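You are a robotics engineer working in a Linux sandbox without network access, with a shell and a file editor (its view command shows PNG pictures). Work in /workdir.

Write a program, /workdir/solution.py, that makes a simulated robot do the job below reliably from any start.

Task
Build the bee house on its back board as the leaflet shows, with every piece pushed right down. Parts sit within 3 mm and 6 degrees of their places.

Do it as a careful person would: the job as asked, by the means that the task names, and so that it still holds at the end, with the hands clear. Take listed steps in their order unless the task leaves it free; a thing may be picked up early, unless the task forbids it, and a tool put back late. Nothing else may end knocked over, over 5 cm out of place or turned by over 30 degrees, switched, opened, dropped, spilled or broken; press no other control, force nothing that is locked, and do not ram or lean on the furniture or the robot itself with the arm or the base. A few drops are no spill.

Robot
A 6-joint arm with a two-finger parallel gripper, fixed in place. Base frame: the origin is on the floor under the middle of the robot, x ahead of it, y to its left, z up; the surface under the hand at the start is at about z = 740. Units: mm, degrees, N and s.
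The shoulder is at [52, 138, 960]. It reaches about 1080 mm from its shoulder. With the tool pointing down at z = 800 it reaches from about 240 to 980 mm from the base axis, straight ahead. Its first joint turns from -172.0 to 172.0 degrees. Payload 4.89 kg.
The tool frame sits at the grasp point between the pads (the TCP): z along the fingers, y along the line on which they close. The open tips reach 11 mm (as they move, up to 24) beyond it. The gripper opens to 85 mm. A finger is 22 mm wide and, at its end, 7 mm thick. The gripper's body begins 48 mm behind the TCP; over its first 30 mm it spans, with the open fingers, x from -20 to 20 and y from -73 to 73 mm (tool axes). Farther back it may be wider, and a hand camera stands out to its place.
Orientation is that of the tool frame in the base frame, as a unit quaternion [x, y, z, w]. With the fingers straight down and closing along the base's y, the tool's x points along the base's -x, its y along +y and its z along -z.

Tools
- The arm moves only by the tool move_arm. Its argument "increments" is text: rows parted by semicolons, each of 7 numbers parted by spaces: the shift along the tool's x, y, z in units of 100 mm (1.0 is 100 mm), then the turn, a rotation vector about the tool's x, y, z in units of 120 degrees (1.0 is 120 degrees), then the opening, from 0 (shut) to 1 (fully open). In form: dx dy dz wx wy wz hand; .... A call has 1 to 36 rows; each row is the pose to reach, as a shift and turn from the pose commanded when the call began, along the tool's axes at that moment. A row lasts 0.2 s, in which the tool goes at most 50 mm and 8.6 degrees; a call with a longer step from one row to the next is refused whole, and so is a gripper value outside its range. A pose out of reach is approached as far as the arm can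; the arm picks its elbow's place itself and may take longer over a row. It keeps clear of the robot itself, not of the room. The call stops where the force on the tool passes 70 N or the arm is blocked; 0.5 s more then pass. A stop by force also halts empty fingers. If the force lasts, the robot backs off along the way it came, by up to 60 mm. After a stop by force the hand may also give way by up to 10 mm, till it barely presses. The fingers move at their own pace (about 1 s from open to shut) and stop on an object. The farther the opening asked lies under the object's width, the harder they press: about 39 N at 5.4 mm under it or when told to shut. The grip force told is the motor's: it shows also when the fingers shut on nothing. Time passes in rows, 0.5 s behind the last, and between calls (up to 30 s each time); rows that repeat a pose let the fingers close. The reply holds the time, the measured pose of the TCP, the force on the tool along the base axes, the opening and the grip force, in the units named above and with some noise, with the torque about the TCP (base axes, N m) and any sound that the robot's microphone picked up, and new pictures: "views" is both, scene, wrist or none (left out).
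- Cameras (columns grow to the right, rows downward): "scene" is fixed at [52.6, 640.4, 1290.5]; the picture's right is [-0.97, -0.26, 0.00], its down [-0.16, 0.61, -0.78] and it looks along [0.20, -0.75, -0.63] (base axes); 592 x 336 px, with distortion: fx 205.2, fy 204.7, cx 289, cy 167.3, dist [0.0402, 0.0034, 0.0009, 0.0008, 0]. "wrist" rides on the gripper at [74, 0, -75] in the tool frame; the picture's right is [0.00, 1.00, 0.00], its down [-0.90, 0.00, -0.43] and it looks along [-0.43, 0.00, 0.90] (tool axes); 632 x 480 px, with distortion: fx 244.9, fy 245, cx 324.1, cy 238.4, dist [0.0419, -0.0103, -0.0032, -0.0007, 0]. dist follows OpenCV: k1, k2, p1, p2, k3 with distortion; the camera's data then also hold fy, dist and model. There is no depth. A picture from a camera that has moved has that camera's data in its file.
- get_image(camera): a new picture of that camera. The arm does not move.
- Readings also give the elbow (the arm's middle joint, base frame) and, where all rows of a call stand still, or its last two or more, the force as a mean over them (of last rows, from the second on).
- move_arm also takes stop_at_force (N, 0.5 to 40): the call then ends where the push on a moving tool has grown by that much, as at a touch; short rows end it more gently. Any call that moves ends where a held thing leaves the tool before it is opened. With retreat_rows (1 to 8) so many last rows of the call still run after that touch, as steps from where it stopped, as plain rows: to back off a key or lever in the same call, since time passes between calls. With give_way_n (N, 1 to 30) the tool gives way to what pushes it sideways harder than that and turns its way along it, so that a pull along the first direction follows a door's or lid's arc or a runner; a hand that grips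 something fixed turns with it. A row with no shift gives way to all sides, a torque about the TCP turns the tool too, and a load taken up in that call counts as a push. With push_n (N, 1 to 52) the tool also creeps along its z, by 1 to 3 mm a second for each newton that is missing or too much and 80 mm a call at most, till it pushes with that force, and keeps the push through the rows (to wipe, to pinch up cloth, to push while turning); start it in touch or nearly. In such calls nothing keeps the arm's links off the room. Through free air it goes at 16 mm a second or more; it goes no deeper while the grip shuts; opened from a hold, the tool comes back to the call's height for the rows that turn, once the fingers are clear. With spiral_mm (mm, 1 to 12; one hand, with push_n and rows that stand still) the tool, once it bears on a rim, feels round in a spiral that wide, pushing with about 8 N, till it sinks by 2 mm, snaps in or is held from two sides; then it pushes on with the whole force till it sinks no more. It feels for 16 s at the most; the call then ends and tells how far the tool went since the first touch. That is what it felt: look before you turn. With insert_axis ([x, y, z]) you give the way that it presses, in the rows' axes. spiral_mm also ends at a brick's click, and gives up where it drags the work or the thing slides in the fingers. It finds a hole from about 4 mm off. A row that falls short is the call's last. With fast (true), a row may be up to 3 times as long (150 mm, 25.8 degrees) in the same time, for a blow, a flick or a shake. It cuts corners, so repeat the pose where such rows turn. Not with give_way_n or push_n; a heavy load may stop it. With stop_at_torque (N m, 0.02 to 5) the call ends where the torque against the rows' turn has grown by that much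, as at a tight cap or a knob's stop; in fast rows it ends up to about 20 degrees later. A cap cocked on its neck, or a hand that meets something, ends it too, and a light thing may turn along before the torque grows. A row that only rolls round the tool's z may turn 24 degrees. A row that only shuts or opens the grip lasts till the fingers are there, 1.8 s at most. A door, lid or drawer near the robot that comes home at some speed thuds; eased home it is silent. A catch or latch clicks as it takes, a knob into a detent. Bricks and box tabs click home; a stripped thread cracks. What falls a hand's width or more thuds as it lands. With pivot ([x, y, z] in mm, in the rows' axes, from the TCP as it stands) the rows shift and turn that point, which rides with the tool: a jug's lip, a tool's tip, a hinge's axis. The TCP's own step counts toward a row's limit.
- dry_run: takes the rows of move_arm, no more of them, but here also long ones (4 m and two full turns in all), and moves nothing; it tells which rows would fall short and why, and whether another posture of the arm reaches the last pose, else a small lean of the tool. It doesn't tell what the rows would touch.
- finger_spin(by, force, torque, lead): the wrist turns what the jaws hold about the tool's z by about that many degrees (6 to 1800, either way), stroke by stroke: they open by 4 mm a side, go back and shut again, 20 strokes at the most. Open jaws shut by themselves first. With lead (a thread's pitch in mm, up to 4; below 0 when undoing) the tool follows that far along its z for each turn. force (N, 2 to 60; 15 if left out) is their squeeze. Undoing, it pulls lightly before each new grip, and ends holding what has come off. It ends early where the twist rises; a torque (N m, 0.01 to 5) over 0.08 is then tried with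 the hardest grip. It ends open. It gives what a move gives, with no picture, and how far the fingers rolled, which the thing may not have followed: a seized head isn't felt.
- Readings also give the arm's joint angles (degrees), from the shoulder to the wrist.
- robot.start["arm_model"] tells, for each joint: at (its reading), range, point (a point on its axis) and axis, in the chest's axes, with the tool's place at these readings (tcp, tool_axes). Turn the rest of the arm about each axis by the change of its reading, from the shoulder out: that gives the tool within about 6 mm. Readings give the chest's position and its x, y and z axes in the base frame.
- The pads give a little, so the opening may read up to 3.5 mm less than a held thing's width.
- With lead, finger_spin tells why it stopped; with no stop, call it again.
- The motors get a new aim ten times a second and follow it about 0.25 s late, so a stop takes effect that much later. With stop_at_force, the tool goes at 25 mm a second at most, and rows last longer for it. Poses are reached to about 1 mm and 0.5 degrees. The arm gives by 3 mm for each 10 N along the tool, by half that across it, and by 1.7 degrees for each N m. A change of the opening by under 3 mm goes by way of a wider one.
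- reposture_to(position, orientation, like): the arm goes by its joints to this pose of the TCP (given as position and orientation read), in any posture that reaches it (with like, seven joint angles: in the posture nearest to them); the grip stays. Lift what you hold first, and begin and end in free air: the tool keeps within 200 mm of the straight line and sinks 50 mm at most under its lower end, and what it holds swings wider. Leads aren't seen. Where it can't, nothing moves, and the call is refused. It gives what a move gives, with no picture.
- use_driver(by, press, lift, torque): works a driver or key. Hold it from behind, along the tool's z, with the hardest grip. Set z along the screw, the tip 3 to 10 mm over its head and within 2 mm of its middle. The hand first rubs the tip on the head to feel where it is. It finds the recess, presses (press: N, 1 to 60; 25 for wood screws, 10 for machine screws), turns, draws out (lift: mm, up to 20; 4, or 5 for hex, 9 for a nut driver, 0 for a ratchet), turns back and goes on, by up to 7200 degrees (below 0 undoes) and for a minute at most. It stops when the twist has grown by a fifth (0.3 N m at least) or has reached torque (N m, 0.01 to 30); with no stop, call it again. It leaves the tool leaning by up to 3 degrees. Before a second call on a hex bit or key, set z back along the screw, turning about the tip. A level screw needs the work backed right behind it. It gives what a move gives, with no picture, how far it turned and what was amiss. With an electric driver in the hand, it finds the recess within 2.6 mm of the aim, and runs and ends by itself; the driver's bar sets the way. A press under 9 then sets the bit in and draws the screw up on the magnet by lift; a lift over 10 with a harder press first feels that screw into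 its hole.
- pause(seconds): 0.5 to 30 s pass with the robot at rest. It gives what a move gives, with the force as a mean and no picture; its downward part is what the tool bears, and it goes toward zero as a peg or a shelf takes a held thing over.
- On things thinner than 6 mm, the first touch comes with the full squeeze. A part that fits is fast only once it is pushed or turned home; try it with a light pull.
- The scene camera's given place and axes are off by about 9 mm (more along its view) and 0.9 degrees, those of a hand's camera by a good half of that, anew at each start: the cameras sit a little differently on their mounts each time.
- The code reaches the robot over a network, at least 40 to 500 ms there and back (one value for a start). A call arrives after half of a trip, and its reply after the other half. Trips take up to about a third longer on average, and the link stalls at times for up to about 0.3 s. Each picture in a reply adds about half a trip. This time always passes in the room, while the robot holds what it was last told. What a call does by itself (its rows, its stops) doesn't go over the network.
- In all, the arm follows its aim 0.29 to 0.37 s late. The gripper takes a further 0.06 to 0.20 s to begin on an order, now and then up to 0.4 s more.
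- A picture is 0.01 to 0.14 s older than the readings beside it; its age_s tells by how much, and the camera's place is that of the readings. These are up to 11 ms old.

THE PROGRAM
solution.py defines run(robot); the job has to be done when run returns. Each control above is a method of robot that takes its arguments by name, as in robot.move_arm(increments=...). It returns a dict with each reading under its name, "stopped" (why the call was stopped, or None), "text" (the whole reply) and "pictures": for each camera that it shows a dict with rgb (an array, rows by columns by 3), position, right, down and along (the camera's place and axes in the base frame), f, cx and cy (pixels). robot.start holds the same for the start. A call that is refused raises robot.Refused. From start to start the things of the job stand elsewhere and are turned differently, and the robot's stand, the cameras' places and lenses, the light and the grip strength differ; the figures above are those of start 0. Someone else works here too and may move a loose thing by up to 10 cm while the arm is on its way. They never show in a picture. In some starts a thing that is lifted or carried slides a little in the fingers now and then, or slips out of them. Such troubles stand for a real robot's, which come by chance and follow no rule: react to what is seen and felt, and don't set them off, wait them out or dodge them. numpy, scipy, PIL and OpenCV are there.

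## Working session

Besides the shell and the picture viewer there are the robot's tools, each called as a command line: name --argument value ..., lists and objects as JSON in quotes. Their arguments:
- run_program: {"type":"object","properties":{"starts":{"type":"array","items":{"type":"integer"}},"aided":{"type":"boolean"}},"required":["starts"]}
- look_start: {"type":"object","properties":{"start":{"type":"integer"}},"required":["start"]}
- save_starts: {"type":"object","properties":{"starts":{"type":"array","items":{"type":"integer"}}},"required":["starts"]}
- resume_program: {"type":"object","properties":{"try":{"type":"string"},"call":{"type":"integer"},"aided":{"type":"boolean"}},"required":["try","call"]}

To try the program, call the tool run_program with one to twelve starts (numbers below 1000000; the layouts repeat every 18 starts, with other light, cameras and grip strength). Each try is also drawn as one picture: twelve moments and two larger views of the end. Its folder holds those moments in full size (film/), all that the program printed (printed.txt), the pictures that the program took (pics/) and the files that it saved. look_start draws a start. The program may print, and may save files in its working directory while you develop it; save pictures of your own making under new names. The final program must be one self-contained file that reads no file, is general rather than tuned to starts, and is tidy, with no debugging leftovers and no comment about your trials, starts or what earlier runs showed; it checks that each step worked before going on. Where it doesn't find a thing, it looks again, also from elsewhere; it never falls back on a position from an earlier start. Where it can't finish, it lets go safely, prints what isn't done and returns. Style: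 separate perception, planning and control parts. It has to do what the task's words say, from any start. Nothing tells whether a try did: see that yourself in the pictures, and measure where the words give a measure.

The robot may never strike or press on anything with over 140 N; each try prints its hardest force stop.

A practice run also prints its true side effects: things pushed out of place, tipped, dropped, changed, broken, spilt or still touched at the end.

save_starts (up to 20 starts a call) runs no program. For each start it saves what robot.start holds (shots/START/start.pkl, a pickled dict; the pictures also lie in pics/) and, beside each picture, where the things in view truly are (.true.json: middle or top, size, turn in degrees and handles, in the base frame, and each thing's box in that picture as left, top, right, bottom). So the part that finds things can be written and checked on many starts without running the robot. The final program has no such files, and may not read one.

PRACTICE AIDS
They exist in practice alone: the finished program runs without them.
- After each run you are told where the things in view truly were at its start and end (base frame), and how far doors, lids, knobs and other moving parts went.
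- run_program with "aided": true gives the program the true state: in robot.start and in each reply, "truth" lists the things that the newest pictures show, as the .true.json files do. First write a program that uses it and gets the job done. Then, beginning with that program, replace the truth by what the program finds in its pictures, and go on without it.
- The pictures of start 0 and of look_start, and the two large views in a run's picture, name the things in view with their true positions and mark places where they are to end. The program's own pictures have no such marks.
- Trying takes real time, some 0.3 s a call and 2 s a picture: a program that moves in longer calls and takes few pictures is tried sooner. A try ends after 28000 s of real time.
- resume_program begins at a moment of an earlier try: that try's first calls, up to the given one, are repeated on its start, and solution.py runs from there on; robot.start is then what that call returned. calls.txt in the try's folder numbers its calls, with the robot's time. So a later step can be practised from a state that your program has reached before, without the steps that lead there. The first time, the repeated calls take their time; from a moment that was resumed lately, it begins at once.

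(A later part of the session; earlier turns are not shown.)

run_program --starts '[36,44,35,41]' --aided true

```text
start 36: the program ran to its end; ended at 962 s after 303 calls; force stops 0; side effects: none; picture: runs/009_start36/film.png
truly, at the start (base frame, mm): bee house back board middle [721.0, 172.0, 760.0], turned -95.0 degrees; floor board middle [765.0, 294.0, 767.0], turned 177.0 degrees; side board middle [658.0, 368.0, 767.0], turned 3.0 degrees; roof board middle [840.0, 369.0, 767.0], turned -2.0 degrees; shelf board middle [715.0, 419.0, 767.0], turned 6.0 degrees; side board middle [701.0, 471.0, 767.0], turned 3.0 degrees; roof board middle [841.0, 574.0, 767.0], turned -111.0 degrees; ridge post middle [979.0, 393.0, 767.0], turned 152.0 degrees; nesting block middle [651.0, -7.0, 754.0], turned -82.0 degrees; bamboo tube middle [619.0, -102.0, 764.0], turned -85.0 degrees; bamboo tube middle [532.0, -13.0, 764.0], turned -142.0 degrees; bamboo tube middle [615.0, -168.0, 764.0], turned 7.0 degrees; bamboo tube middle [843.0, -7.0, 764.0], turned 101.0 degrees; bamboo tube middle [497.0, 178.0, 764.0], turned 131.0 degrees; bamboo tube middle [553.0, 25.0, 764.0], turned -164.0 degrees; bamboo tube middle [680.0, -115.0, 764.0], turned 32.0 degrees
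truly, at the end (base frame, mm): bee house back board middle [721.0, 172.0, 760.0], turned -95.0 degrees; floor board middle [615.0, 181.0, 785.0], turned -95.0 degrees; side board middle [672.0, 106.0, 786.0], turned -5.0 degrees; roof board middle [777.0, 220.0, 785.0], turned -50.0 degrees; shelf board middle [694.0, 174.0, 785.0], turned 85.0 degrees; side board middle [684.0, 246.0, 785.0], turned -5.0 degrees; roof board middle [768.0, 116.0, 786.0], turned -139.0 degrees; ridge post middle [824.0, 163.0, 785.0], turned 131.0 degrees; nesting block middle [654.0, 178.0, 772.0], turned -95.0 degrees; bamboo tube middle [641.0, 165.0, 788.0], turned -23.0 degrees; bamboo tube middle [638.0, 137.0, 789.0], turned -84.0 degrees; bamboo tube middle [645.0, 221.0, 788.0], turned 19.0 degrees; bamboo tube middle [664.0, 149.0, 789.0], turned 38.0 degrees; bamboo tube middle [666.0, 177.0, 788.0], turned 70.0 degrees; bamboo tube middle [642.0, 193.0, 788.0], turned -122.0 degrees; bamboo tube middle [668.0, 205.0, 788.0], turned 42.0 degrees
bamboo tube 3: the bamboo tube is not where it was
bamboo tube 3: the bamboo tube is not where it was
bamboo tube 7: the bamboo tube is not where it was
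bamboo tube 7: the bamboo tube is not where it was
bamboo tube 7: the bamboo tube is not where it was
pine cone: the pine cone is not where it was
pine cone: the pine cone is not where it was
pine cone: the pine cone is not where it was
:
         ~~~~~~~~~~~~^^
  File "solution.py", line 1735, in inspect
    error = scene.error(step) if scene.find_fitted(views, step) else None
                                 ~~~~~~~~~~~~~~~~~^^^^^^^^^^^^^
  File "solution.py", line 1016, in find_fitted
    frames = [self.place(step) @ flat_pose(0, 0, lift, spin)
              ~~~~~~~~~~^^^^^^
  File "solution.py", line 932, in place
    return self.carrier(step).frame @ step.place
           ~~~~~~~~~~~~^^^^^^
  File "solution.py", line 929, in carrier
    return next(body for body in self.house if body.shape is step.carrier)
StopIteration

start 44: the program ran to its end; ended at 818 s after 284 calls; force stops 0; side effects: none; picture: runs/009_start44/film.png
truly, at the start (base frame, mm): bee house back board middle [796.0, 278.0, 760.0], turned -89.0 degrees; floor board middle [657.0, 392.0, 767.0], turned 3.0 degrees; side board middle [800.0, 456.0, 767.0], turned -20.0 degrees; roof board middle [632.0, 498.0, 767.0], turned -13.0 degrees; shelf board middle [949.0, 458.0, 767.0], turned -2.0 degrees; side board middle [831.0, 550.0, 767.0], turned 29.0 degrees; roof board middle [800.0, 652.0, 767.0], turned -27.0 degrees; ridge post middle [995.0, 341.0, 767.0], turned 3.0 degrees; nesting block middle [694.0, 43.0, 754.0], turned -91.0 degrees; bamboo tube middle [773.0, 120.0, 768.0], turned -64.0 degrees; bamboo tube middle [734.0, -216.0, 764.0], turned -110.0 degrees; bamboo tube middle [723.0, -70.0, 764.0], turned -86.0 degrees; bamboo tube middle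 [828.0, -176.0, 764.0], turned 79.0 degrees; bamboo tube middle [852.0, -82.0, 764.0], turned 80.0 degrees; bamboo tube middle [602.0, -197.0, 764.0], turned 52.0 degrees; bamboo tube middle [639.0, 280.0, 764.0], turned 55.0 degrees
truly, at the end (base frame, mm): bee house back board middle [796.0, 281.0, 760.0], turned -90.0 degrees; floor board middle [657.0, 392.0, 767.0], turned 3.0 degrees; side board middle [800.0, 456.0, 767.0], turned -20.0 degrees; roof board middle [632.0, 498.0, 767.0], turned -13.0 degrees; shelf board middle [949.0, 458.0, 767.0], turned -2.0 degrees; side board middle [831.0, 550.0, 767.0], turned 29.0 degrees; roof board middle [800.0, 652.0, 767.0], turned -27.0 degrees; ridge post middle [995.0, 341.0, 767.0], turned 3.0 degrees; nesting block middle [728.0, 281.0, 772.0], turned -90.0 degrees; bamboo tube middle [740.0, 281.0, 789.0], turned -128.0 degrees; bamboo tube middle [698.0, 51.0, 764.0], turned -109.0 degrees; bamboo tube middle [741.0, 228.0, 795.0], turned -10.0 degrees; bamboo tube middle [716.0, 323.0, 789.0], turned 84.0 degrees; bamboo tube middle [741.0, 309.0, 789.0], turned 89.0 degrees; bamboo tube middle [717.0, 295.0, 789.0], turned 116.0 degrees; bamboo tube middle [716.0, 266.0, 789.0], turned 116.0 degrees
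Not done: bamboo tube 6, bamboo tube 7, left log, right log, pine cone, shelf, floor, left side, right side, ridge post, left roof, right roof.
calls 284

start 35: the program ran to its end; ended at 688 s after 233 calls; force stops 0; side effects: none; picture: runs/009_start35/film.png
truly, at the start (base frame, mm): bee house back board middle [696.0, 306.0, 760.0], turned -101.0 degrees; floor board middle [768.0, 443.0, 767.0], turned 1.0 degrees; side board middle [607.0, 476.0, 767.0], turned -21.0 degrees; roof board middle [656.0, 541.0, 767.0], turned 6.0 degrees; shelf board middle [715.0, 587.0, 767.0], turned -1.0 degrees; side board middle [849.0, 578.0, 767.0], turned 16.0 degrees; roof board middle [810.0, 737.0, 767.0], turned -43.0 degrees; ridge post middle [954.0, 447.0, 767.0], turned 45.0 degrees; nesting block middle [669.0, 115.0, 754.0], turned -87.0 degrees; bamboo tube middle [806.0, 123.0, 768.0], turned -91.0 degrees; bamboo tube middle [905.0, 140.0, 764.0], turned 5.0 degrees; bamboo tube middle [822.0, -64.0, 764.0], turned -158.0 degrees; bamboo tube middle [568.0, -64.0, 764.0], turned -88.0 degrees; bamboo tube middle [896.0, 198.0, 764.0], turned 75.0 degrees; bamboo tube middle [776.0, -159.0, 764.0], turned -76.0 degrees; bamboo tube middle [849.0, -119.0, 764.0], turned -173.0 degrees
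truly, at the end (base frame, mm): bee house back board middle [696.0, 306.0, 760.0], turned -101.0 degrees; floor board middle [591.0, 327.0, 785.0], turned 78.0 degrees; side board middle [667.0, 384.0, 785.0], turned -11.0 degrees; roof board middle [757.0, 347.0, 785.0], turned -57.0 degrees; shelf board middle [669.0, 312.0, 785.0], turned 78.0 degrees; side board middle [639.0, 246.0, 786.0], turned -11.0 degrees; roof board middle [737.0, 245.0, 786.0], turned 33.0 degrees; ridge post middle [798.0, 286.0, 785.0], turned 34.0 degrees; nesting block middle [630.0, 319.0, 772.0], turned -101.0 degrees; bamboo tube middle [626.0, 363.0, 788.0], turned -68.0 degrees; bamboo tube middle [642.0, 316.0, 788.0], turned -63.0 degrees; bamboo tube middle [647.0, 344.0, 788.0], turned -140.0 degrees; bamboo tube middle [614.0, 307.0, 788.0], turned -35.0 degrees; bamboo tube middle [609.0, 280.0, 789.0], turned 122.0 degrees; bamboo tube middle [636.0, 290.0, 789.0], turned -143.0 degrees; bamboo tube middle [620.0, 335.0, 788.0], turned -124.0 degrees
shelf: the shelf board slipped out
:
         ~~~~~~~~~~~~^^
  File "solution.py", line 1735, in inspect
    error = scene.error(step) if scene.find_fitted(views, step) else None
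                                 ~~~~~~~~~~~~~~~~~^^^^^^^^^^^^^
  File "solution.py", line 1016, in find_fitted
    frames = [self.place(step) @ flat_pose(0, 0, lift, spin)
              ~~~~~~~~~~^^^^^^
  File "solution.py", line 932, in place
    return self.carrier(step).frame @ step.place
           ~~~~~~~~~~~~^^^^^^
  File "solution.py", line 929, in carrier
    return next(body for body in self.house if body.shape is step.carrier)
StopIteration

start 41: the program ran to its end; ended at 715 s after 222 calls; force stops 0; side effects: bh cone is still touched; picture: runs/009_start41/film.png
truly, at the start (base frame, mm): bee house back board middle [620.0, 317.0, 760.0], turned -86.0 degrees; floor board middle [621.0, 435.0, 767.0], turned -6.0 degrees; side board middle [682.0, 483.0, 767.0], turned 3.0 degrees; roof board middle [529.0, 546.0, 767.0], turned -1.0 degrees; shelf board middle [609.0, 583.0, 767.0], turned 3.0 degrees; side board middle [675.0, 629.0, 767.0], turned -13.0 degrees; roof board middle [608.0, 687.0, 767.0], turned -3.0 degrees; ridge post middle [452.0, 449.0, 767.0], turned 45.0 degrees; nesting block middle [451.0, 132.0, 754.0], turned 155.0 degrees; bamboo tube middle [456.0, 263.0, 764.0], turned -81.0 degrees; bamboo tube middle [483.0, -42.0, 764.0], turned 172.0 degrees; bamboo tube middle [744.0, 143.0, 764.0], turned -155.0 degrees; bamboo tube middle [336.0, 6.0, 764.0], turned -37.0 degrees; bamboo tube middle [633.0, -73.0, 764.0], turned 106.0 degrees; bamboo tube middle [431.0, -149.0, 764.0], turned 120.0 degrees; bamboo tube middle [595.0, -39.0, 764.0], turned -10.0 degrees
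truly, at the end (base frame, mm): bee house back board middle [621.0, 317.0, 760.0], turned -87.0 degrees; floor board middle [621.0, 435.0, 767.0], turned -6.0 degrees; side board middle [682.0, 483.0, 767.0], turned 3.0 degrees; roof board middle [529.0, 546.0, 767.0], turned -1.0 degrees; shelf board middle [609.0, 583.0, 767.0], turned 3.0 degrees; side board middle [675.0, 629.0, 767.0], turned -13.0 degrees; roof board middle [608.0, 687.0, 767.0], turned -3.0 degrees; ridge post middle [452.0, 449.0, 767.0], turned 45.0 degrees; nesting block middle [553.0, 314.0, 772.0], turned -87.0 degrees; bamboo tube middle [541.0, 328.0, 789.0], turned -10.0 degrees; bamboo tube middle [542.0, 272.0, 789.0], turned -116.0 degrees; bamboo tube middle [539.0, 356.0, 789.0], turned -141.0 degrees; bamboo tube middle [566.0, 315.0, 789.0], turned -91.0 degrees; bamboo tube middle [541.0, 299.0, 789.0], turned 167.0 degrees; bamboo tube middle [564.0, 343.0, 789.0], turned 136.0 degrees; bamboo tube middle [566.0, 287.0, 789.0], turned -59.0 degrees
bamboo tube 3: the bamboo tube slipped out
pine cone: the pine cone is not where it was
pine cone: the pine cone is not where it was
pine cone: something is in the way on the table
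pine cone: no place for the held piece
pine cone: no place for the held piece
Traceback (most recent call last):
  File "solution.py", line 1811, in run
    try: _run(_T); print('calls', _T.n)
         ~~~~^^^^
  File "solution.py", line 1784, in run
    builder.withdraw()
    ~~~~~~~~~~~~~~~~^^
  File "solution.py", line 1776, in withdraw
    self.put_aside()
    ~~~~~~~~~~~~~~^^
  File "solution.py", line 1699, in put_aside
    raise Setback("no place for the held piece", self.held.middle)
<run_path>.Setback: no place for the held piece
```

```bash
cd /workdir; grep '#' runs/009_start35/trace.txt | cut -c1-200 | head -330
```

```text
   # ===== nesting block 1
   # plan [669.11 115.29 753.86] [ 0.    0.   26.99] 82 (0, 68, (0.4815929533302937)) 1.12
   # piece [0.23 0.52 0.  ] 0.96 288.60
   # take A [ 0.16  0.49 15.65]
   # take B [-0.14 -0.71 -0.35] 57.90
   # hold [-0.07 -0.27 -0.  ] [-0.93  0.61  0.66] 0.96
   # house [0.35 0.12 0.  ] -0.09 0.86 149.00
   # lower A [-1.13 -0.14 35.72]
   # lower B [ 0.57 -0.54 24.82] [-0.11 -0.06 -0.31]
   # lower C [ 0.07 -0.04 -0.08]
   # after Error(aside=(0.07), high=(0.0), spin=(0.41)) 0.93 288.60
   # ===== bamboo tube 1 1
   # plan [806.01 123.27 768.26] [ 0.   0.  49.8] 41.60 (0, 27.6, (0.0015087647129461868)) 0.02
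   # piece [0.12 0.4  0.  ] 0.83 39.00
   # take A [ 0.37 -0.47 16.34]
   # take B [-0.13  0.13  0.34] 17.10
   # hold [-0.46  0.22 -0.  ] [0.16 0.19 0.  ] 0.83
   # house [-0.19 -0.45  0.  ] 0.13 0.86 112.15
   # block [0.28 0.   0.  ] 0.94
   # lower A [-0.92  0.55 36.3 ]
   # lower B [ 0.08 -0.55 25.8 ] [0.06 0.07 0.16]
   # lower C [-0.12  0.35  0.  ]
   # after Error(aside=(0.77), high=(-0.0), spin=0.0) 0.77 36.20
   # ===== bamboo tube 2 1
   # plan [822.12 -63.61 764.26] [ 0.   0.  49.8] 41.60 (0, 27.6, (0.010922250650849218)) 0.09
   # piece [0.69 0.4  0.  ] 0.98 44.00
   # take A [-0.21 -0.38 16.34]
   # take B [-0.31  0.32 -0.06] 18.00
   # hold [-0.75  0.34 -0.  ] [ 0.37 -0.73  0.  ] 0.98
   # house [0.2 0.3 0. ] -0.02 0.87 122.20
   # block [-0.16  0.19  0.  ] 0.90
   # lower A [ 0.94 -0.37 36.39]
   # lower B [ 0.04  0.73 25.99] [-0.07  0.24 -0.15]
   # lower C [-0.26 -0.07 -0.21]
   # after Error(aside=(0.85), high=(-0.0), spin=0.0) 0.79 36.20
   # ===== bamboo tube 3 1
   # plan [ 849.18 -118.99  764.26] [ 0.   0.  49.8] 41.60 (0, 27.6, (0.2065744826368843)) 0.21
   # piece [0.06 0.23 0.  ] 0.90 44.40
   # take A [-0.13 -0.44 16.04]
   # take B [-0.43 -0.44  0.14] 17.60
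   # hold [-0.19  0.04 -0.  ] [ 0.14 -0.05 -0.  ] 0.90
   # house [0.23 0.04 0.  ] 0.05 0.86 178.80
   # block [-0.27  0.11  0.  ] 0.91
   # lower A [-0.99  0.54 34.  ]
   # lower B [-0.09  0.24 24.8 ] [-0.1  -0.04  0.09]
   # lower C [ 0.41 -0.26 -0.5 ]
   # after Error(aside=(1.0), high=(-0.0), spin=0.0) 0.90 36.20
   # ===== bamboo tube 4 1
   # plan [905.52 140.12 764.26] [ 0.   0.  49.8] 41.60 (0, 27.6, (0.4040864360846502)) 0.41
   # piece [-0.2   0.22  0.  ] 0.86 44.40
   # take A [ 0.19  0.25 15.24]
   # take B [-0.31 -0.45  1.14] 17.70
   # hold [-0.09  0.04 -0.  ] [ 0.38 -0.    0.  ] 0.86
   # house [ 0.04 -0.27  0.  ] 0.01 0.90 167.05
   # block [-0.08 -0.29  0.  ] 0.75
   # lower A [-1.07  0.19 34.9 ]
   # lower B [ 1.43  0.29 25.5 ] [-0.26  0.17 -0.31]
   # lower C [-0.57 -1.21 -0.3 ]
   # after Error(aside=(0.67), high=(-0.0), spin=0.0) 0.90 36.20
   # ===== bamboo tube 5 1
   # plan [567.76 -64.16 764.26] [ 0.   0.  49.8] 41.60 (0, 27.6, (0.20764242765902338)) 0.21
   # piece [0.07 0.12 0.  ] 0.85 44.40
   # take A [-1.23  0.44 15.64]
   # take B [ 0.87 -1.26  0.34] 18.10
   # hold [-0.89 -0.01 -0.  ] [ 0.34 -0.69 -0.  ] 0.85
   # house [-0.57  0.33  0.  ] -0.03 0.88 165.45
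   # block [-0.18 -0.    0.  ] 0.89
   # lower A [-0.19  0.25 35.41]
   # lower B [-0.19  0.15 24.81] [ 0.06 -0.19  0.19]
   # lower C [ 0.11 -0.65 -0.29]
   # after Error(aside=(1.06), high=(-0.0), spin=0.0) 0.94 36.20
   # ===== bamboo tube 6 1
   # plan [ 775.53 -159.05  764.26] [ 0.   0.  49.8] 41.60 (0, 27.6, (0.40484312521245464)) 0.41
   # piece [ 0.1  -0.05  0.  ] 0.91 44.40
   # take A [ 0.97  0.4  15.34]
   # take B [-1.33  0.4  -0.26] 17.20
   # hold [ 0.09  0.16 -0.  ] [ 0.36 -0.24  0.  ] 0.91
   # house [ 0.11 -0.36  0.  ] 0.08 0.88 192.65
   # block [-0.29 -0.02  0.  ] 0.72
   # lower A [-1.62  0.06 35.5 ]
   # lower B [ 0.28 -0.24 25.8 ] [-0.13 -0.03  0.01]
   # lower C [-0.52 -0.24 -0.1 ]
   # after Error(aside=(0.55), high=(-0.0), spin=0.0) 0.88 36.20
   # ===== bamboo tube 7 1
   # plan [896.3  198.2  764.26] [ 0.   0.  49.8] 41.60 (0, 27.6, (0.20867314042614019)) 0.21
   # piece [0.21 0.07 0.  ] 0.85 44.40
   # take A [ 0.39  0.93 15.44]
   # take B [-0.31 -0.27 -0.06] 17.20
   # hold [-0.16  0.06 -0.  ] [ 0.08 -0.14 -0.  ] 0.85
   # house [-0.44 -0.18  0.  ] -0.03 0.85 133.85
   # block [-0.06 -0.2   0.  ] 0.85
   # lower A [-0.19 -0.43 35.3 ]
   # lower B [ 0.11  0.17 24.4 ] [-0.19  0.11 -0.33]
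   # lower C [-0.29  0.47  0.3 ]
   # after Error(aside=(0.83), high=(-0.0), spin=0.0) 0.85 36.20
   # ===== left log 1
   # plan [ 637.52 -100.53  764.86] [ 0.    0.   48.71] 67 (0, 53, (0.011442109085509843)) 0.12
   # piece [ 0.76 -0.09  0.  ] 1.00 120.80
   # take A [-0.37 -0.37 15.53]
   # take B [0.63 0.63 1.03] 41.90
   # hold [-0.17  0.32 -0.  ] [-0.04  0.15 -0.07] 1.00
   # house [0.07 0.18 0.  ] -0.13 0.85 149.75
   # lower A [ 2.59  0.23 35.2 ]
   # lower B [ 0.39 -0.27 25.5 ] [0.07 0.14 0.04]
   # lower C [-0.41 -0.07  0.  ]
   # after Error(aside=(0.53), high=(0.0), spin=(0.23)) 1.00 120.80
   # ===== right log 1
   # plan [ 881.8  -177.98  764.86] [ 0.    0.   48.71] 67 (0, 53, (0.03155474189927663)) 0.15
   # piece [0.11 0.11 0.  ] 0.99 120.80
   # take A [-0.11  0.37 16.53]
   # take B [ 0.19  0.27 -0.27] 41.90
   # hold [-0.62  0.12 -0.  ] [0.1  0.37 0.31] 0.99
   # house [-0.21  0.35  0.  ] 0.09 0.80 105.20
   # lower A [-2.46 -0.78 36.11]
   # lower B [-0.46 -0.28 25.21] [-0.31  0.18 -0.18]
   # lower C [0.14 0.22 0.31]
   # after Error(aside=(0.44), high=(0.0), spin=(0.18)) 0.99 120.80
   # ===== pine cone 1
   # plan [719.52  -2.18 765.36] [ 0.    0.   42.72] 59 (0, 45, (0.01146087491304082)) 0.09
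   # piece [0.09 0.75 0.  ] 0.94 48.00
   # take A [-0.11  0.43 15.92]
   # take B [ 0.29  0.13 -0.18] 34.80
   # hold [-1.01 -0.01 -1.11] [-1.38 -7.71 -0.02] 0.94
   # house [-0.08 -0.32  0.  ] 0.01 0.87 143.75
   # hold [ 0.19  0.41 -0.02] [-0.3  -0.32 -0.  ] 0.94
   # house [-0.1   0.16  0.  ] 0.06 0.88 148.25
   # lower A [ 0.75 -0.38 21.05]
   # lower B [-0.15 -0.38 11.75] [-0.31  0.36  0.25]
   # lower C [-0.35  0.12  1.35]
   # after Error(aside=(1.56), high=(0.0), spin=0.0) 1.00 40.00
   # ===== shelf 1
   # plan [715.47 587.39 767.36] [-16.97   0.    65.01] 32 (14.3, 19.5, (2.6508476648736004)) 4.44
   # piece [0.2  0.01 0.  ] 0.93 65.80
   # take A [ 0.27 -0.84 15.13]
   # take B [-0.53  0.26  0.53] 15.80
   # SETBACK the shelf board slipped out
   # ===== shelf 2
   # searched [715.88 588.76 830.27] {} [('floor board', array([768.3 , 442.95, 767.36]), (0.98)), ('roof board', array([656.8 , 541.39, 767.36]), (0.96)), ('roof board', array([810.94, 737.35, 767.36
   # ===== shelf 3
   # plan [714.89 588.04 767.36] [16.97  0.   65.01] 32 (14.3, 19.5, (2.6631769341101994)) 4.28
   # piece [0.14 0.35 0.  ] 0.94 65.80
   # take A [ 0.63 -0.64 14.83]
   # take B [-0.27  0.86  0.13] 16.00
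   # hold [ 0.45  0.04 -0.  ] [-0.03 -0.02  0.3 ] 0.94
   # house [-0.67  0.39  0.  ] 0.09 0.84 136.05
   # lower A [ 0.95  0.86 36.09]
   # lower B [-0.35  0.16 24.79] [-0.13  0.04  0.19]
   # lower C [ 0.45 -0.54 13.99]
   # pressed [ 0.18 -0.62 -0.36]
   # after Error(aside=(0.44), high=(0.0), spin=(0.16)) 0.91 40.20
   # ===== floor 1
   # plan [768.3  442.95 767.36] [ 0.    0.   65.01] 40 (14.3, 26, (2.778304279918369)) 3.68
   # piece [0.08 0.41 0.  ] 0.92 75.80
   # take A [ 0.23  0.04 15.63]
   # take B [-0.27 -0.06  0.63] 16.10
   # hold [ 0.99 -0.09 -0.  ] [-0.04  0.34 -0.01] 0.92
   # house [0.75 0.22 0.  ] -0.30 0.88 81.40
   # lower A [-0.45 -0.03 35.  ]
   # lower B [ 0.55 -1.13 24.9 ] [ 0.16  0.06 -0.29]
   # lower C [-0.15  0.37 14.7 ]
   # pressed [-0.22  0.63 -0.26]
   # after Error(aside=(0.23), high=(0.0), spin=(0.19)) 1.00 52.20
   # ===== left side 1
   # plan [607.77 476.39 767.36] [ 8.78  0.   56.01] 40 (0, 26, (0.0113787601118436)) 0.27
   # piece [0.09 0.33 0.  ] 0.93 61.80
   # take A [ 0.46  0.26 16.03]
   # take B [-0.74 -0.54 -0.07] 16.20
   # hold [-0.62  0.19 -0.  ] [ 0.33 -0.42  0.18] 0.93
   # house [-0.09  0.51  0.  ] 0.02 0.89 40.85
   # lower A [-0.08 -0.11 36.63]
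   # lower B [-0.32 -0.04 23.83] [-0.14 -0.03  0.19]
   # lower C [ 0.68  0.46 -0.07]
   # after Error(aside=(0.85), high=(0.0), spin=(0.01)) 0.97 43.50
   # ===== right side 1
   # stage side board [849.63 577.89 767.36] [625.   125.   739.86] 20.00 40 1.09
   # piece [-0.26  0.18  0.  ] 0.82 66.60
   # take A [-0.29 -0.17 15.5 ]
   # take B [-0.19 -0.17 -0.  ] 16.00
   # hold [-0.61  0.44  0.09] [ 0.29 -0.57 -0.01] 0.82
   # set down [ 1.37 -0.39  0.56]
   # ===== right side 2
   # plan [626.37 124.61 767.36] [-8.78  0.   56.01] 40 (0, 26, (0.011212431557985125)) 0.23
   # piece [-0.37 -0.05  0.  ] 0.98 61.80
   # take A [ 0.67 -0.48 16.43]
   # take B [-0.43 -0.48  0.93] 16.30
   # hold [-0.64  0.11 -0.  ] [ 0.01 -0.05  0.44] 0.98
   # house [-0.04 -0.46  0.  ] -0.09 0.92 35.40
   # lower A [ 0.83 -0.15 35.99]
   # lower B [-0.79 -0.11 24.99] [-0.25 -0.03  0.19]
   # lower C [-0.09  0.09 -0.11]
   # after Error(aside=(0.09), high=(0.0), spin=(0.69)) 0.97 43.50
   # ===== ridge post 1
   # stage ridge post [954.47 447.39 767.36] [675.   475.   739.86] 30.00 40 1.82
   # piece [0.75 0.33 0.  ] 0.87 35.50
   # take A [ 0.55  0.45 15.93]
   # take B [-0.95  0.25  0.33] 16.30
   # hold NOT SEEN
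   # set down [-0.33 -0.1   0.1 ]
   # ===== ridge post 2
   # plan [674.67 474.9  767.36] [ 0.    0.   56.06] 40 (0, 26, (0.09949549435547915)) 0.10
   # piece [-1.04  0.43  0.  ] 0.96 33.50
   # take A [ 0.48  0.67 17.08]
   # take B [-0.22 -0.03 -1.52] 15.90
   # hold [-0.16 -0.03 -0.  ] [ 0.   -1.02 -0.01] 0.96
   # house [-0.18 -0.72  0.  ] 0.31 0.84 70.90
   # lower A [-0.43 -0.37 33.81]
   # lower B [ 0.77  0.13 24.61] [-0.32  0.08 -0.27]
   # lower C [-0.13 -0.17  0.11]
   # after Error(aside=(0.41), high=(0.0), spin=(1.11)) 0.84 32.50
   # ===== left roof 1
   # plan [656.8  541.39 767.36] [ 7.84  0.   56.01] 40 (0, 26, (0.26569055359636334)) 0.46
   # piece [-0.21 -0.02  0.  ] 0.83 67.80
   # take A [-0.7   0.78 17.13]
   # take B [-0.1  -1.02  0.33] 16.30
   # hold [ 0.12  0.02 -0.  ] [ 0.8   0.11 -0.63] 0.83
   # house [-0.09 -0.88  0.  ] 0.34 0.86 33.15
   # lower A [ 0.05 -0.48 36.29]
   # lower B [-0.35 -0.34 24.59] [ 0.08 -0.16  0.22]
   # lower C [ 1.05  0.16 -0.31]
   # after Error(aside=(1.18), high=(0.0), spin=(0.26)) 0.98 62.20
   # ===== right roof 1
   # stage roof board [810.94 737.35 767.36] [650.   500.   739.86] 45.00 52 0.56
   # piece [ 0.16 -0.06  0.  ] 0.95 78.40
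   # take A [-0.07  0.54 16.33]
   # take B [-0.27 -0.76 -0.47] 16.00
   # hold [-0.36  0.02 10.01] [ 0.15  0.6  -0.2 ] 0.95
   # set down [ 0.52 -0.71 -1.47]
   # ===== right roof 2
   # plan [650.52 499.29 767.36] [-7.84  0.   56.01] 40 (0, 26, (0.09949945903474423)) 0.29
   # piece [-0.46  0.67  0.  ] 0.86 67.80
   # take A [-0.01 -0.23 15.73]
   # take B [ 0.29  0.37 -0.17] 15.80
   # hold [ 0.23 -0.05 -0.  ] [ 0.59  0.11 -0.16] 0.86
   # house [ 0.04 -0.81  0.  ] 0.33 0.84 36.70
   # lower A [ 1.15 -0.47 35.69]
   # lower B [-0.91  0.77 25.39] [0.04 0.18 0.19]
   # lower C [-0.91 -0.13  0.19]
   # after Error(aside=(0.76), high=(0.0), spin=(0.47)) 0.86 62.20
   # ===== inspection 1
   # inspect nesting block None 0.19 1355.00
   # Traceback (most recent call last):
```

View /workdir/runs/009_start35/film.png

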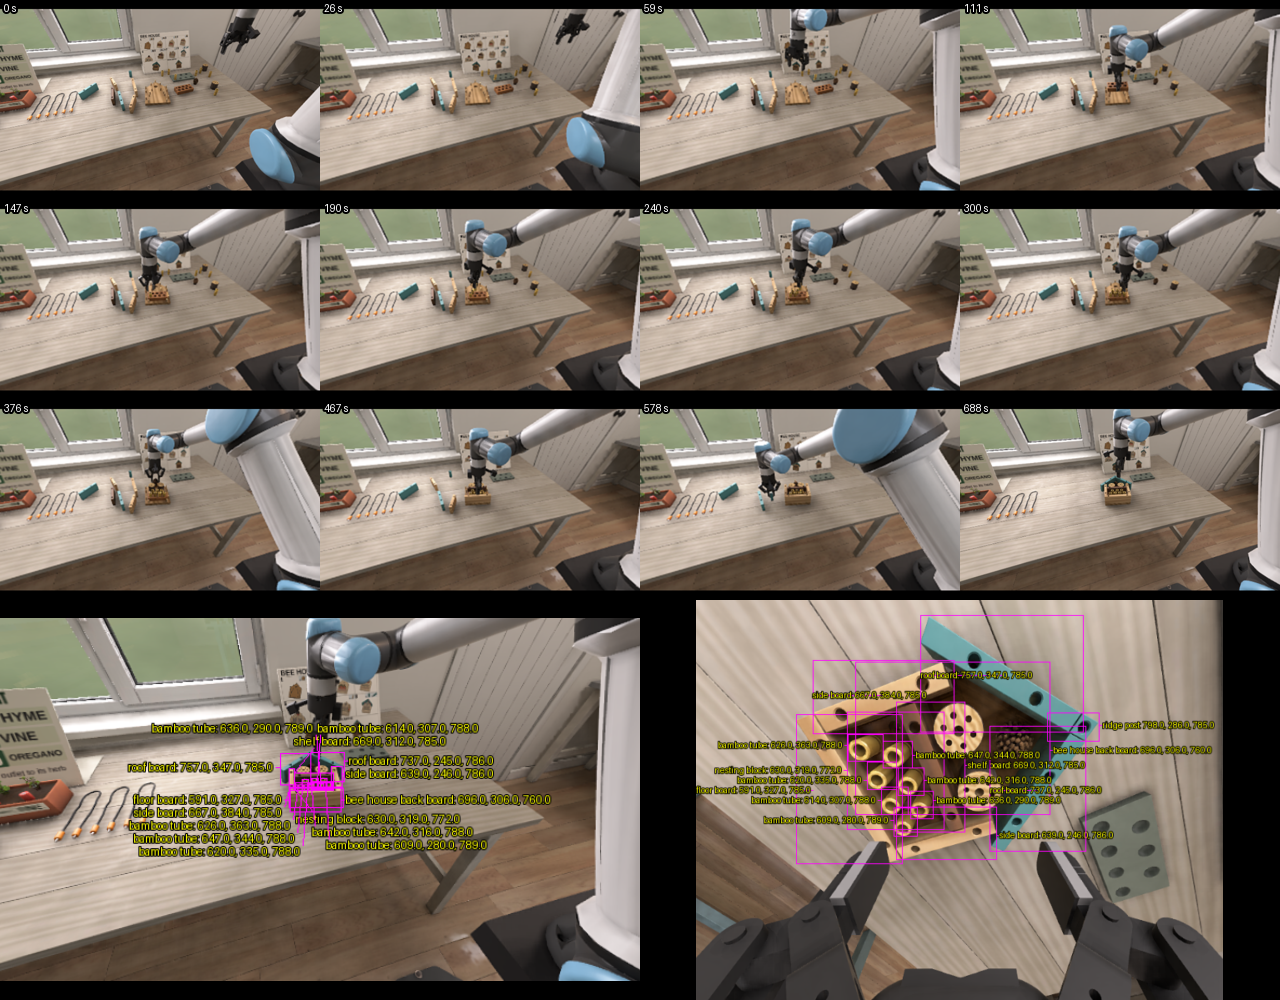

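```bash
cd /workdir; grep -n -A12 '===== shelf 1' runs/009_start35/trace.txt | cut -c1-330; echo; grep -vE 'take A|lower A|lower B' runs/009_start36/trace.txt | grep '#' | cut -c1-220 | sed -n '1,175p'
```

```text
251:   # ===== shelf 1
252-   # plan [715.47 587.39 767.36] [-16.97   0.    65.01] 32 (14.3, 19.5, (2.6508476648736004)) 4.44
253-121 t=386.4 move n=10 {} p=[733.1, 586.4, 873.7] F=[0.2, 0.6, -0.7] gap=32.3 g=0.0  
254-   # piece [0.2  0.01 0.  ] 0.93 65.80
255-122 t=389.9 move n=13 {'stop_at_force': 6.0} p=[732.9, 586.3, 820.0] F=[0.0, -0.3, -0.5] gap=32.3 g=0.1  
256-   # take A [ 0.27 -0.84 15.13]
257-123 t=391.6 move n=4 {'stop_at_force': 6.0} p=[732.1, 587.4, 805.3] F=[0.3, -0.5, -0.3] gap=32.3 g=0.1  
258-124 t=392.9 move n=1 {} p=[732.1, 587.4, 805.4] F=[0.1, 0.2, 0.1] gap=15.8 g=26.1  
259-   # take B [-0.53  0.26  0.53] 15.80
260-125 t=395.1 move n=23 {} p=[732.3, 588.2, 868.3] F=[1.2, 0.7, 0.3] gap=0.0 g=19.2 stopped in row 8: the held thing left the tool; the commanded pose is  
261-126 t=396.6 move n=1 {} p=[731.8, 588.3, 867.7] F=[0.0, 0.4, -0.2] gap=26.0 g=0.1  
262-   # SETBACK the shelf board slipped out
263-   # ===== shelf 2

   # ===== nesting block 1
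   # plan [650.78  -7.07 754.34] [ 0.    0.   26.99] 82 (0, 68, (0.6535003819016196)) 1.17
   # piece [ 0.64 -0.35  0.  ] 0.94 288.60
   # take B [-0.32  0.12 -0.52] 58.00
   # hold [-0.51  0.52 -0.  ] [ 0.86 -0.84 -0.02] 0.94
   # house [-0.02 -0.38  0.  ] -0.04 0.89 151.20
   # lower C [-0.09  0.12  0.31]
   # after Error(aside=(0.19), high=(0.0), spin=(0.01)) 0.90 288.60
   # ===== bamboo tube 1 1
   # plan [ 615.36 -167.98  764.74] [ 0.   0.  49.8] 41.60 (0, 27.6, (0.0023356306250453597)) 0.02
   # piece [ 0.2  -0.02  0.  ] 0.93 44.00
   # take B [ 0.83 -0.2   0.47] 17.90
   # hold [-0.54 -0.19 -0.  ] [ 0.72 -0.13  0.  ] 0.93
   # house [0.19 0.13 0.  ] 0.01 0.83 95.85
   # block [0.22 0.38 0.  ] 0.96
   # lower C [ 0.54 -0.09 20.1 ]
   # house [-0.12  0.1   0.  ] 0.03 0.80 78.70
   # block [-0.03 -0.04  0.  ] 0.90
   # spiral [ 0.54  0.11 -0.4 ]
   # after Error(aside=(0.9), high=(-0.0), spin=0.0) 0.55 36.20
   # ===== bamboo tube 2 1
   # plan [ 680.63 -114.27  764.74] [ 0.   0.  49.8] 41.60 (0, 27.6, (0.002074970729100767)) 0.02
   # piece [ 0.15 -0.05  0.  ] 0.95 44.00
   # take B [ 0.12 -0.18 -0.33] 18.20
   # hold [-0.52  0.23 -0.  ] [ 0.31 -0.41  0.  ] 0.95
   # house [-0.36 -0.03  0.  ] -0.04 0.85 120.50
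   # block [0.16 0.02 0.  ] 0.92
   # lower C [0.22 0.13 0.  ]
   # after Error(aside=(0.69), high=(-0.0), spin=0.0) 0.59 36.20
   # ===== bamboo tube 3 1
   # plan [553.36  25.56 764.74] [ 0.   0.  49.8] 41.60 (0, 27.6, (0.2550183974553079)) 0.26
   # piece q 0.64 44.40
   # SETBACK the bamboo tube is not where it was
   # ===== bamboo tube 3 2
   # searched [553.36  25.56 764.74] {} [('drilled log', array([513.94, -77.03, 765.34]), (1.0)), ('bamboo tube', array([553.77,  25.82, 764.74]), (0.91)), ('bamboo tube', array([497.48, 179.03, 764.74]), (0.86)), ('bamb
   # ===== bamboo tube 3 3
   # plan [553.77  25.82 764.74] [ 0.   0.  49.8] 41.60 (0, 27.6, (0.25533411772045633)) 0.26
   # piece q 0.66 44.40
   # SETBACK the bamboo tube is not where it was
   # ===== bamboo tube 3 4
   # searched [553.77  25.82 764.74] {} [('drilled log', array([513.97, -77.02, 765.34]), (1.0)), ('bamboo tube', array([553.66,  25.92, 764.74]), (0.91)), ('bamboo tube', array([497.49, 178.97, 764.74]), (0.86)), ('bamb
   # ===== bamboo tube 3 5
   # plan [553.66  25.92 764.74] [ 0.   0.  49.8] 41.60 (0, 27.6, (0.2553886465035293)) 0.27
   # piece [ 0.88 -0.38  0.  ] 0.71 44.00
   # take B [ 0.35 -0.04 -0.03] 17.20
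   # hold [ 0.53  0.2  -0.  ] [ 0.05 -0.11  0.  ] 0.71
   # house [0.16 0.55 0.  ] -0.05 0.85 179.35
   # block [-0.35  0.24  0.  ] 0.94
   # lower C [-0.45  0.32 -0.1 ]
   # after Error(aside=(0.89), high=(-0.0), spin=0.0) 0.74 36.20
   # ===== bamboo tube 4 1
   # plan [497.49 178.97 764.74] [ 0.   0.  49.8] 41.60 (0, 27.6, (0.346203033196006)) 0.35
   # piece [ 0.47 -0.04  0.  ] 0.91 44.00
   # take B [-0.56  0.27  0.47] 17.90
   # hold [ 0.64  0.47 -0.  ] [ 0.17 -0.03 -0.  ] 0.91
   # house [ 0.04 -0.57  0.  ] -0.00 0.86 165.00
   # block [-0.18 -0.43  0.  ] 0.71
   # lower C [-0.57 -0.16 -0.2 ]
   # after Error(aside=(1.13), high=(-0.0), spin=0.0) 0.83 36.20
   # ===== bamboo tube 5 1
   # plan [ 619.18 -101.84  764.74] [ 0.   0.  49.8] 41.60 (0, 27.6, (0.25592608617448803)) 0.26
   # piece [0.33 0.14 0.  ] 0.77 44.00
   # take B [-0.71  0.1  -0.13] 17.30
   # hold [-0.11  0.19 -0.  ] [-0.02  0.08 -0.  ] 0.77
   # house [0.17 0.71 0.  ] 0.00 0.88 163.95
   # block [-0.15  0.38  0.  ] 0.88
   # lower C [ 0.55 -0.07  0.  ]
   # after Error(aside=(0.81), high=(-0.0), spin=0.0) 0.64 36.20
   # ===== bamboo tube 6 1
   # plan [843.18  -6.48 764.74] [ 0.   0.  49.8] 41.60 (0, 27.6, (0.3457850028878438)) 0.35
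   # piece [0.13 0.04 0.  ] 0.89 44.40
   # take B [ 0.29 -0.06 -0.33] 17.40
   # hold [-0.53  0.22 -0.  ] [ 0.34 -0.28 -0.  ] 0.89
   # house [ 0.02 -0.6   0.  ] -0.04 0.87 189.00
   # block [ 0.27 -0.12  0.  ] 0.69
   # lower C [-0.28 -0.18  0.  ]
   # after Error(aside=(0.74), high=(-0.0), spin=0.0) 0.74 36.20
   # ===== bamboo tube 7 1
   # plan [532.2  -12.33 764.74] [ 0.   0.  49.8] 41.60 (0, 27.6, (0.2588677143758064)) 0.26
   # piece q 0.66 44.00
   # SETBACK the bamboo tube is not where it was
   # ===== bamboo tube 7 2
   # searched [532.2  -12.33 764.74] {} [('drilled log', array([513.89, -76.78, 765.34]), (0.99)), ('bamboo tube', array([532.31, -12.26, 764.74]), (0.89))]
   # ===== bamboo tube 7 3
   # plan [532.31 -12.26 764.74] [ 0.   0.  49.8] 41.60 (0, 27.6, (0.25966685209298174)) 0.26
   # piece q 0.64 44.00
   # SETBACK the bamboo tube is not where it was
   # ===== bamboo tube 7 4
   # searched [532.31 -12.26 764.74] {} [('drilled log', array([513.96, -76.91, 765.34]), (0.99)), ('bamboo tube', array([532.29, -12.37, 764.74]), (0.9))]
   # ===== bamboo tube 7 5
   # plan [532.29 -12.37 764.74] [ 0.   0.  49.8] 41.60 (0, 27.6, (0.2600391905143449)) 0.26
   # piece q 0.65 44.00
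   # SETBACK the bamboo tube is not where it was
   # ===== bamboo tube 7 6
   # searched [532.29 -12.37 764.74] {} [('drilled log', array([513.91, -76.89, 765.34]), (0.99)), ('bamboo tube', array([532.2 , -12.28, 764.74]), (0.88))]
   # ===== bamboo tube 7 7
   # plan [532.2  -12.28 764.74] [ 0.   0.  49.8] 41.60 (0, 27.6, (0.25964816627528997)) 0.26
   # piece [0.07 0.05 0.  ] 0.71 44.00
   # take B [-0.07 -0.57 -0.63] 17.70
   # hold [-0.29  0.07 -0.  ] [-0.24  0.18 -0.  ] 0.71
   # house [0.26 0.21 0.  ] -0.02 0.84 140.35
   # block [-0.07  0.12  0.  ] 0.86
   # lower C [-0.08 -0.61  0.1 ]
   # after Error(aside=(0.91), high=(-0.0), spin=0.0) 0.67 36.20
   # ===== left log 1
   # plan [ 830.8  -263.49  765.34] [ 0.    0.   48.71] 67 (0, 53, (0.05620537451274945)) 0.08
   # piece [ 0.69 -0.08  0.  ] 0.99 120.80
   # take B [ 0.3  -0.53 -0.05] 42.10
   # hold [-0.2   0.29 -0.  ] [-0.05  0.05  0.1 ] 0.99
   # house [-0.19 -0.33  0.  ] 0.03 0.85 167.85
   # lower C [ 0.29  0.11 -0.  ]
   # after Error(aside=(0.28), high=(0.0), spin=(0.23)) 0.99 120.80
   # ===== right log 1
   # plan [513.91 -76.89 765.34] [ 0.    0.   48.71] 67 (0, 53, (0.05594211899184476)) 0.07
   # piece [0.64 0.3  0.  ] 1.00 120.80
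   # take B [ 0.04  0.99 -0.25] 42.00
   # hold [-0.25  0.42 -0.  ] [ 0.34  0.16 -0.21] 1.00
   # house [-0.35  0.04  0.  ] 0.08 0.83 111.20
   # lower C [ 0.45 -0.08  0.11]
   # after Error(aside=(0.33), high=(0.0), spin=(0.33)) 0.99 120.80
   # ===== pine cone 1
   # plan [ 664.19 -288.9   765.84] [ 0.    0.   42.72] 59 (0, 45, (0.0023180800174619873)) 0.03
   # piece q 0.00 46.00
   # SETBACK the pine cone is not where it was
   # ===== pine cone 2
   # searched [ 664.19 -288.9   765.84] {} [('pine cone', array([ 692.17, -330.97,  765.84]), (0.9))]
   # ===== pine cone 3
   # plan [ 692.17 -330.97  765.84] [ 0.    0.   42.72] 59 (0, 45, (0.0022143448042818425)) 0.10
   # piece [0.29 0.11 0.  ] 0.89 47.00
   # take B [-0.36 -0.15  0.14] 35.90
   # hold [-16.31   2.04  23.29] [ -1.55 -12.45   0.17] 0.89
   # house [ 0.29 -0.21  0.  ] -0.11 0.86 145.25
   # hold [-19.     0.15 -10.45] [  0.09 -41.76  -0.04] 0.89
   # house [-0.2  -0.31  0.  ] 0.08 0.86 171.50
   # hold [ 1.01 -0.27 -0.31] [ 0.01 -0.85  0.05] 0.89
   # set down [-0.26  0.26 -7.89]
   # ===== pine cone 4
   # plan [624.74  25.26 765.84] [ 0.    0.   42.72] 59 (0, 45, (0.002242718410791422)) 0.08
   # piece q 0.32 47.00
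   # SETBACK the pine cone is not where it was
   # ===== pine cone 5
   # searched [624.74  25.26 765.84] {} [('pine cone', array([646.99,  20.98, 757.41]), (0.71))]
   # ===== pine cone 6
   # stage pine cone [646.99  20.98 757.41] [600.   -50.   740.34] 31.00 59 2.52
   # piece [0.99 1.63 0.  ] 0.86 50.00
   # take B [0.84 0.02 0.87] 36.00
   # hold [-0.74  1.    0.14] [-0.06 -0.46  0.06] 0.86
   # set down [0.26 0.14 3.16]
   # ===== pine cone 7
   # plan [600.26 -49.86 765.84] [ 0.    0.   42.72] 59 (0, 45, (0.0022455065475231796)) 0.02
   # piece q 0.51 47.00
   # SETBACK the pine cone is not where it was
   # ===== pine cone 8
   # searched [600.26 -49.86 765.84] {} [('pine cone', array([620.47, -51.81, 757.41]), (0.89))]
   # ===== pine cone 9
   # stage pine cone [620.47 -51.81 757.41] [600.    25.   740.34] 31.00 59 2.51
   # piece [0.1  0.29 0.  ] 0.82 50.00
   # take B [-0.49 -0.06  0.07] 36.20
   # hold [-1.11  0.49 -0.02] [-0.05  0.06  0.05] 0.82
   # set down [-0.79  0.44  1.33]
   # ===== pine cone 10
   # plan [599.21  25.44 765.84] [ 0.    0.   42.72] 59 (0, 45, (0.002216966566236245)) 0.02
   # piece [-0.79 -1.2   0.  ] 0.96 47.00
   # take B [-0.02  0.96  0.24] 35.00
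   # hold [ 0.16  0.2  -1.76] [-1.   -9.11  0.04] 0.96
   # house [-0.06  0.1   0.  ] -0.09 0.85 145.80
   # hold [-0.81 -0.21  1.4 ] [-0.86 -0.62 -0.02] 0.96
   # house [ 0.06 -0.31  0.  ] 0.01 0.85 146.60
   # lower C [-0.11  0.2   1.04]
   # after Error(aside=(1.51), high=(0.0), spin=0.0) 0.93 40.00
   # ===== shelf 1
   # plan [715.33 419.61 767.84] [ 0.    0.   65.01] 40 (14.3, 19.5, (2.6248854883399977)) 3.53
   # piece [0.16 0.   0.  ] 0.93 66.40
   # take B [ 0.12 -0.21  0.25] 16.00
   # hold [-0.09  0.01 -0.  ] [ 0.05 -0.22 -0.16] 0.93
```

```bash
cd /workdir; grep -vE 'take A' runs/009_start44/trace.txt | grep '#' | cut -c1-200 | sed -n '55,150p'
```

```text
   # lower C [ 0.97 -0.65 19.48]
   # house [ 0.12 -0.36  0.  ] -0.02 0.89 142.50
   # block [-0.18  0.11  0.  ] 0.65
   # spiral [-0.63  0.65 -4.92]
   # hold [-21.23  -0.29   4.5 ] [ -0.52 -12.64   0.05] 0.77
   # house [0.35 2.92 0.  ] -0.48 0.88 158.70
   # block [-0.38  0.05  0.  ] 0.73
   # hold [ 0.37  0.75 -0.01] [ 0.25 -0.09  0.  ] 0.77
   # house [-0.33  1.14  0.  ] -0.03 0.91 156.60
   # block [-0.11  0.21  0.  ] 0.76
   # lower A [ 0.44  1.19 32.44]
   # lower B [-1.06 -1.51 24.54] [0.33 0.05 0.08]
   # lower C [0.34 0.79 9.44]
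   # pressed [-0.19  1.06 -4.34]
   # after: not seen 0.87 0.25 36.20
   # inspect nesting block Error(aside=(0.52), high=(0.09), spin=(0.18)) 0.67 1452.80
   # inspect bamboo tube 1 Error(aside=(0.23), high=(-0.3), spin=0.0) 0.84 213.00
   # inspect bamboo tube 2 Error(aside=(0.22), high=(0.03), spin=0.0) 0.81 213.00
   # inspect bamboo tube 3 Error(aside=(0.51), high=(-0.33), spin=0.0) 0.85 213.00
   # inspect bamboo tube 4 None 0.37 241.00
   # ===== bamboo tube 4 2
   # plan [773.04 119.59 769.44] [ 0.   0.  49.8] 41.60 (0, 27.6, (0.30072447925651813)) 0.30
   # piece [0.21 0.18 0.  ] 0.75 39.00
   # take B [-0.06  0.03 -1.44] 17.80
   # hold [-0.68 -0.31 -0.  ] [-0.23 -0.43  0.  ] 0.75
   # house [ 0.01 -0.38  0.  ] -0.03 0.87 158.30
   # block [-0.14  0.11  0.  ] 0.75
   # lower A [ 0.14  0.56 35.55]
   # lower B [ 0.24 -0.94 25.05] [-0.01  0.03  0.18]
   # lower C [-1.16  0.86  0.15]
   # after Error(aside=(0.86), high=(-0.0), spin=0.0) 0.84 36.20
   # ===== bamboo tube 5 1
   # plan [639.54 280.43 765.44] [ 0.   0.  49.8] 41.60 (0, 27.6, (0.2990753305110319)) 0.30
   # piece [0.32 0.07 0.  ] 0.74 44.40
   # take B [-0.56 -1.2   0.76] 18.10
   # hold [ 0.11  0.23 -0.  ] [-0.11 -0.38 -0.  ] 0.74
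   # house [0.11 0.59 0.  ] -0.05 0.91 164.40
   # block [-0.14 -0.2   0.  ] 0.70
   # lower A [-0.58 -1.43 37.36]
   # lower B [-0.38 -0.13 24.26] [-0.28 -0.25 -0.09]
   # lower C [ 0.12 -0.33 -0.04]
   # after Error(aside=(1.0), high=(-0.01), spin=0.0) 0.93 36.20
   # ===== bamboo tube 6 1
   # plan [ 733.91 -216.46  765.44] [ 0.   0.  49.8] 41.60 (0, 27.6, (0.30145789574263)) 0.30
   # piece [0.44 0.02 0.  ] 0.88 44.40
   # take B [ 0.25 -0.16  0.86] 17.20
   # hold [-1.23 -0.05 -0.  ] [-0.   -0.38  0.  ] 0.88
   # house [-0.04 -0.67  0.  ] 0.02 0.89 191.65
   # block [0.03 0.16 0.  ] 0.68
   # lower A [-0.1  -0.18 38.55]
   # lower B [-0.4   0.42 37.95] [-0.05 -0.17  0.15]
   # hold [-0.86  0.21 -0.  ] [-0.14 -0.3  -0.  ] 0.88
   # house [-0.03 -0.02  0.  ] 0.00 0.88 190.65
   # block [-0.09  0.06  0.  ] 0.62
   # lower A [-0.25 -0.61 37.04]
   # lower B [-0.05  0.99 36.14] [-0.04  0.37  0.05]
   # hold [-0.12 -0.24 -0.  ] [ 0.02 -0.11 -0.  ] 0.88
   # house [ 0.24 -0.07  0.  ] -0.00 0.89 188.80
   # block [ 0.01 -0.17  0.  ] 0.64
   # lower A [ 0.91 -1.52 36.53]
   # lower B [ 0.21  0.38 36.23] [ 0.29 -0.06  0.02]
   # hold [ 0.41 -0.31 -0.  ] [0.58 0.01 0.  ] 0.88
   # set down [-1.06 -1.39 -2.01]
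   # ===== bamboo tube 6 2
   # plan [698.94  48.61 765.44] [ 0.   0.  49.8] 41.60 (0, 27.6, (0.299311828868321)) 0.30
   # piece [-2.12  0.05  0.  ] 0.76 44.40
   # take B [1.48 1.15 1.66] 17.20
   # hold [-1.3  -0.09 -0.  ] [ 0.33 -0.58  0.  ] 0.76
   # house [0.07 0.09 0.  ] -0.01 0.87 170.85
   # block [-0.04 -0.08  0.  ] 0.60
   # lower A [ 0.43  0.67 38.55]
   # lower B [-0.37  0.17 38.75] [ 0.33 -0.22  0.08]
   # hold [ 0.18 -0.02  0.  ] [-0.42  0.09  0.  ] 0.76
   # house [-0.39  0.13  0.  ] 0.01 0.88 190.75
   # block [0.15 0.28 0.  ] 0.66
   # lower A [ 0.91 -0.97 38.35]
   # hold [ 0.1  -0.06  0.  ] [0.06 0.15 0.  ] 0.76
   # house [ 0.14 -0.19  0.  ] 0.01 0.89 188.30
   # block [-0.11 -0.15  0.  ] 0.66
   # lower A [-0.99  2.09 38.25]
   # lower B [-1.29  2.29 37.95] [ 0.07  0.19 -0.22]
   # hold [ 0.63 -0.26 -0.  ] [ 0.37  0.26 -0.  ] 0.76
   # set down [ 0.14  0.08 -0.5 ]
   # ===== bamboo tube 6 3
   # plan [700.14  50.08 765.44] [ 0.   0.  49.8] 41.60 (0, 27.6, (0.298041359433868)) 0.30
   # piece [-1.34 -0.    0.  ] 0.85 44.40
   # take B [ 0.5   0.32 -0.44] 17.40
   # hold [-1.13  0.13 -0.  ] [-0.5  -0.51 -0.  ] 0.85
   # house [-0.07 -0.11  0.  ] 0.02 0.86 190.85
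   # block [0.04 0.02 0.  ] 0.64
   # lower A [-0.4   0.94 38.65]
   # hold [ 0.12 -0.04 -0.  ] [-0.01 -0.03 -0.  ] 0.85
   # house [ 0.08 -0.05  0.  ] -0.01 0.88 189.15
   # block [0.15 0.02 0.  ] 0.64
   # lower A [ 0.56  1.18 38.75]
   # lower B [ 0.56  0.98 38.65] [-0.1  -0.06  0.05]
```

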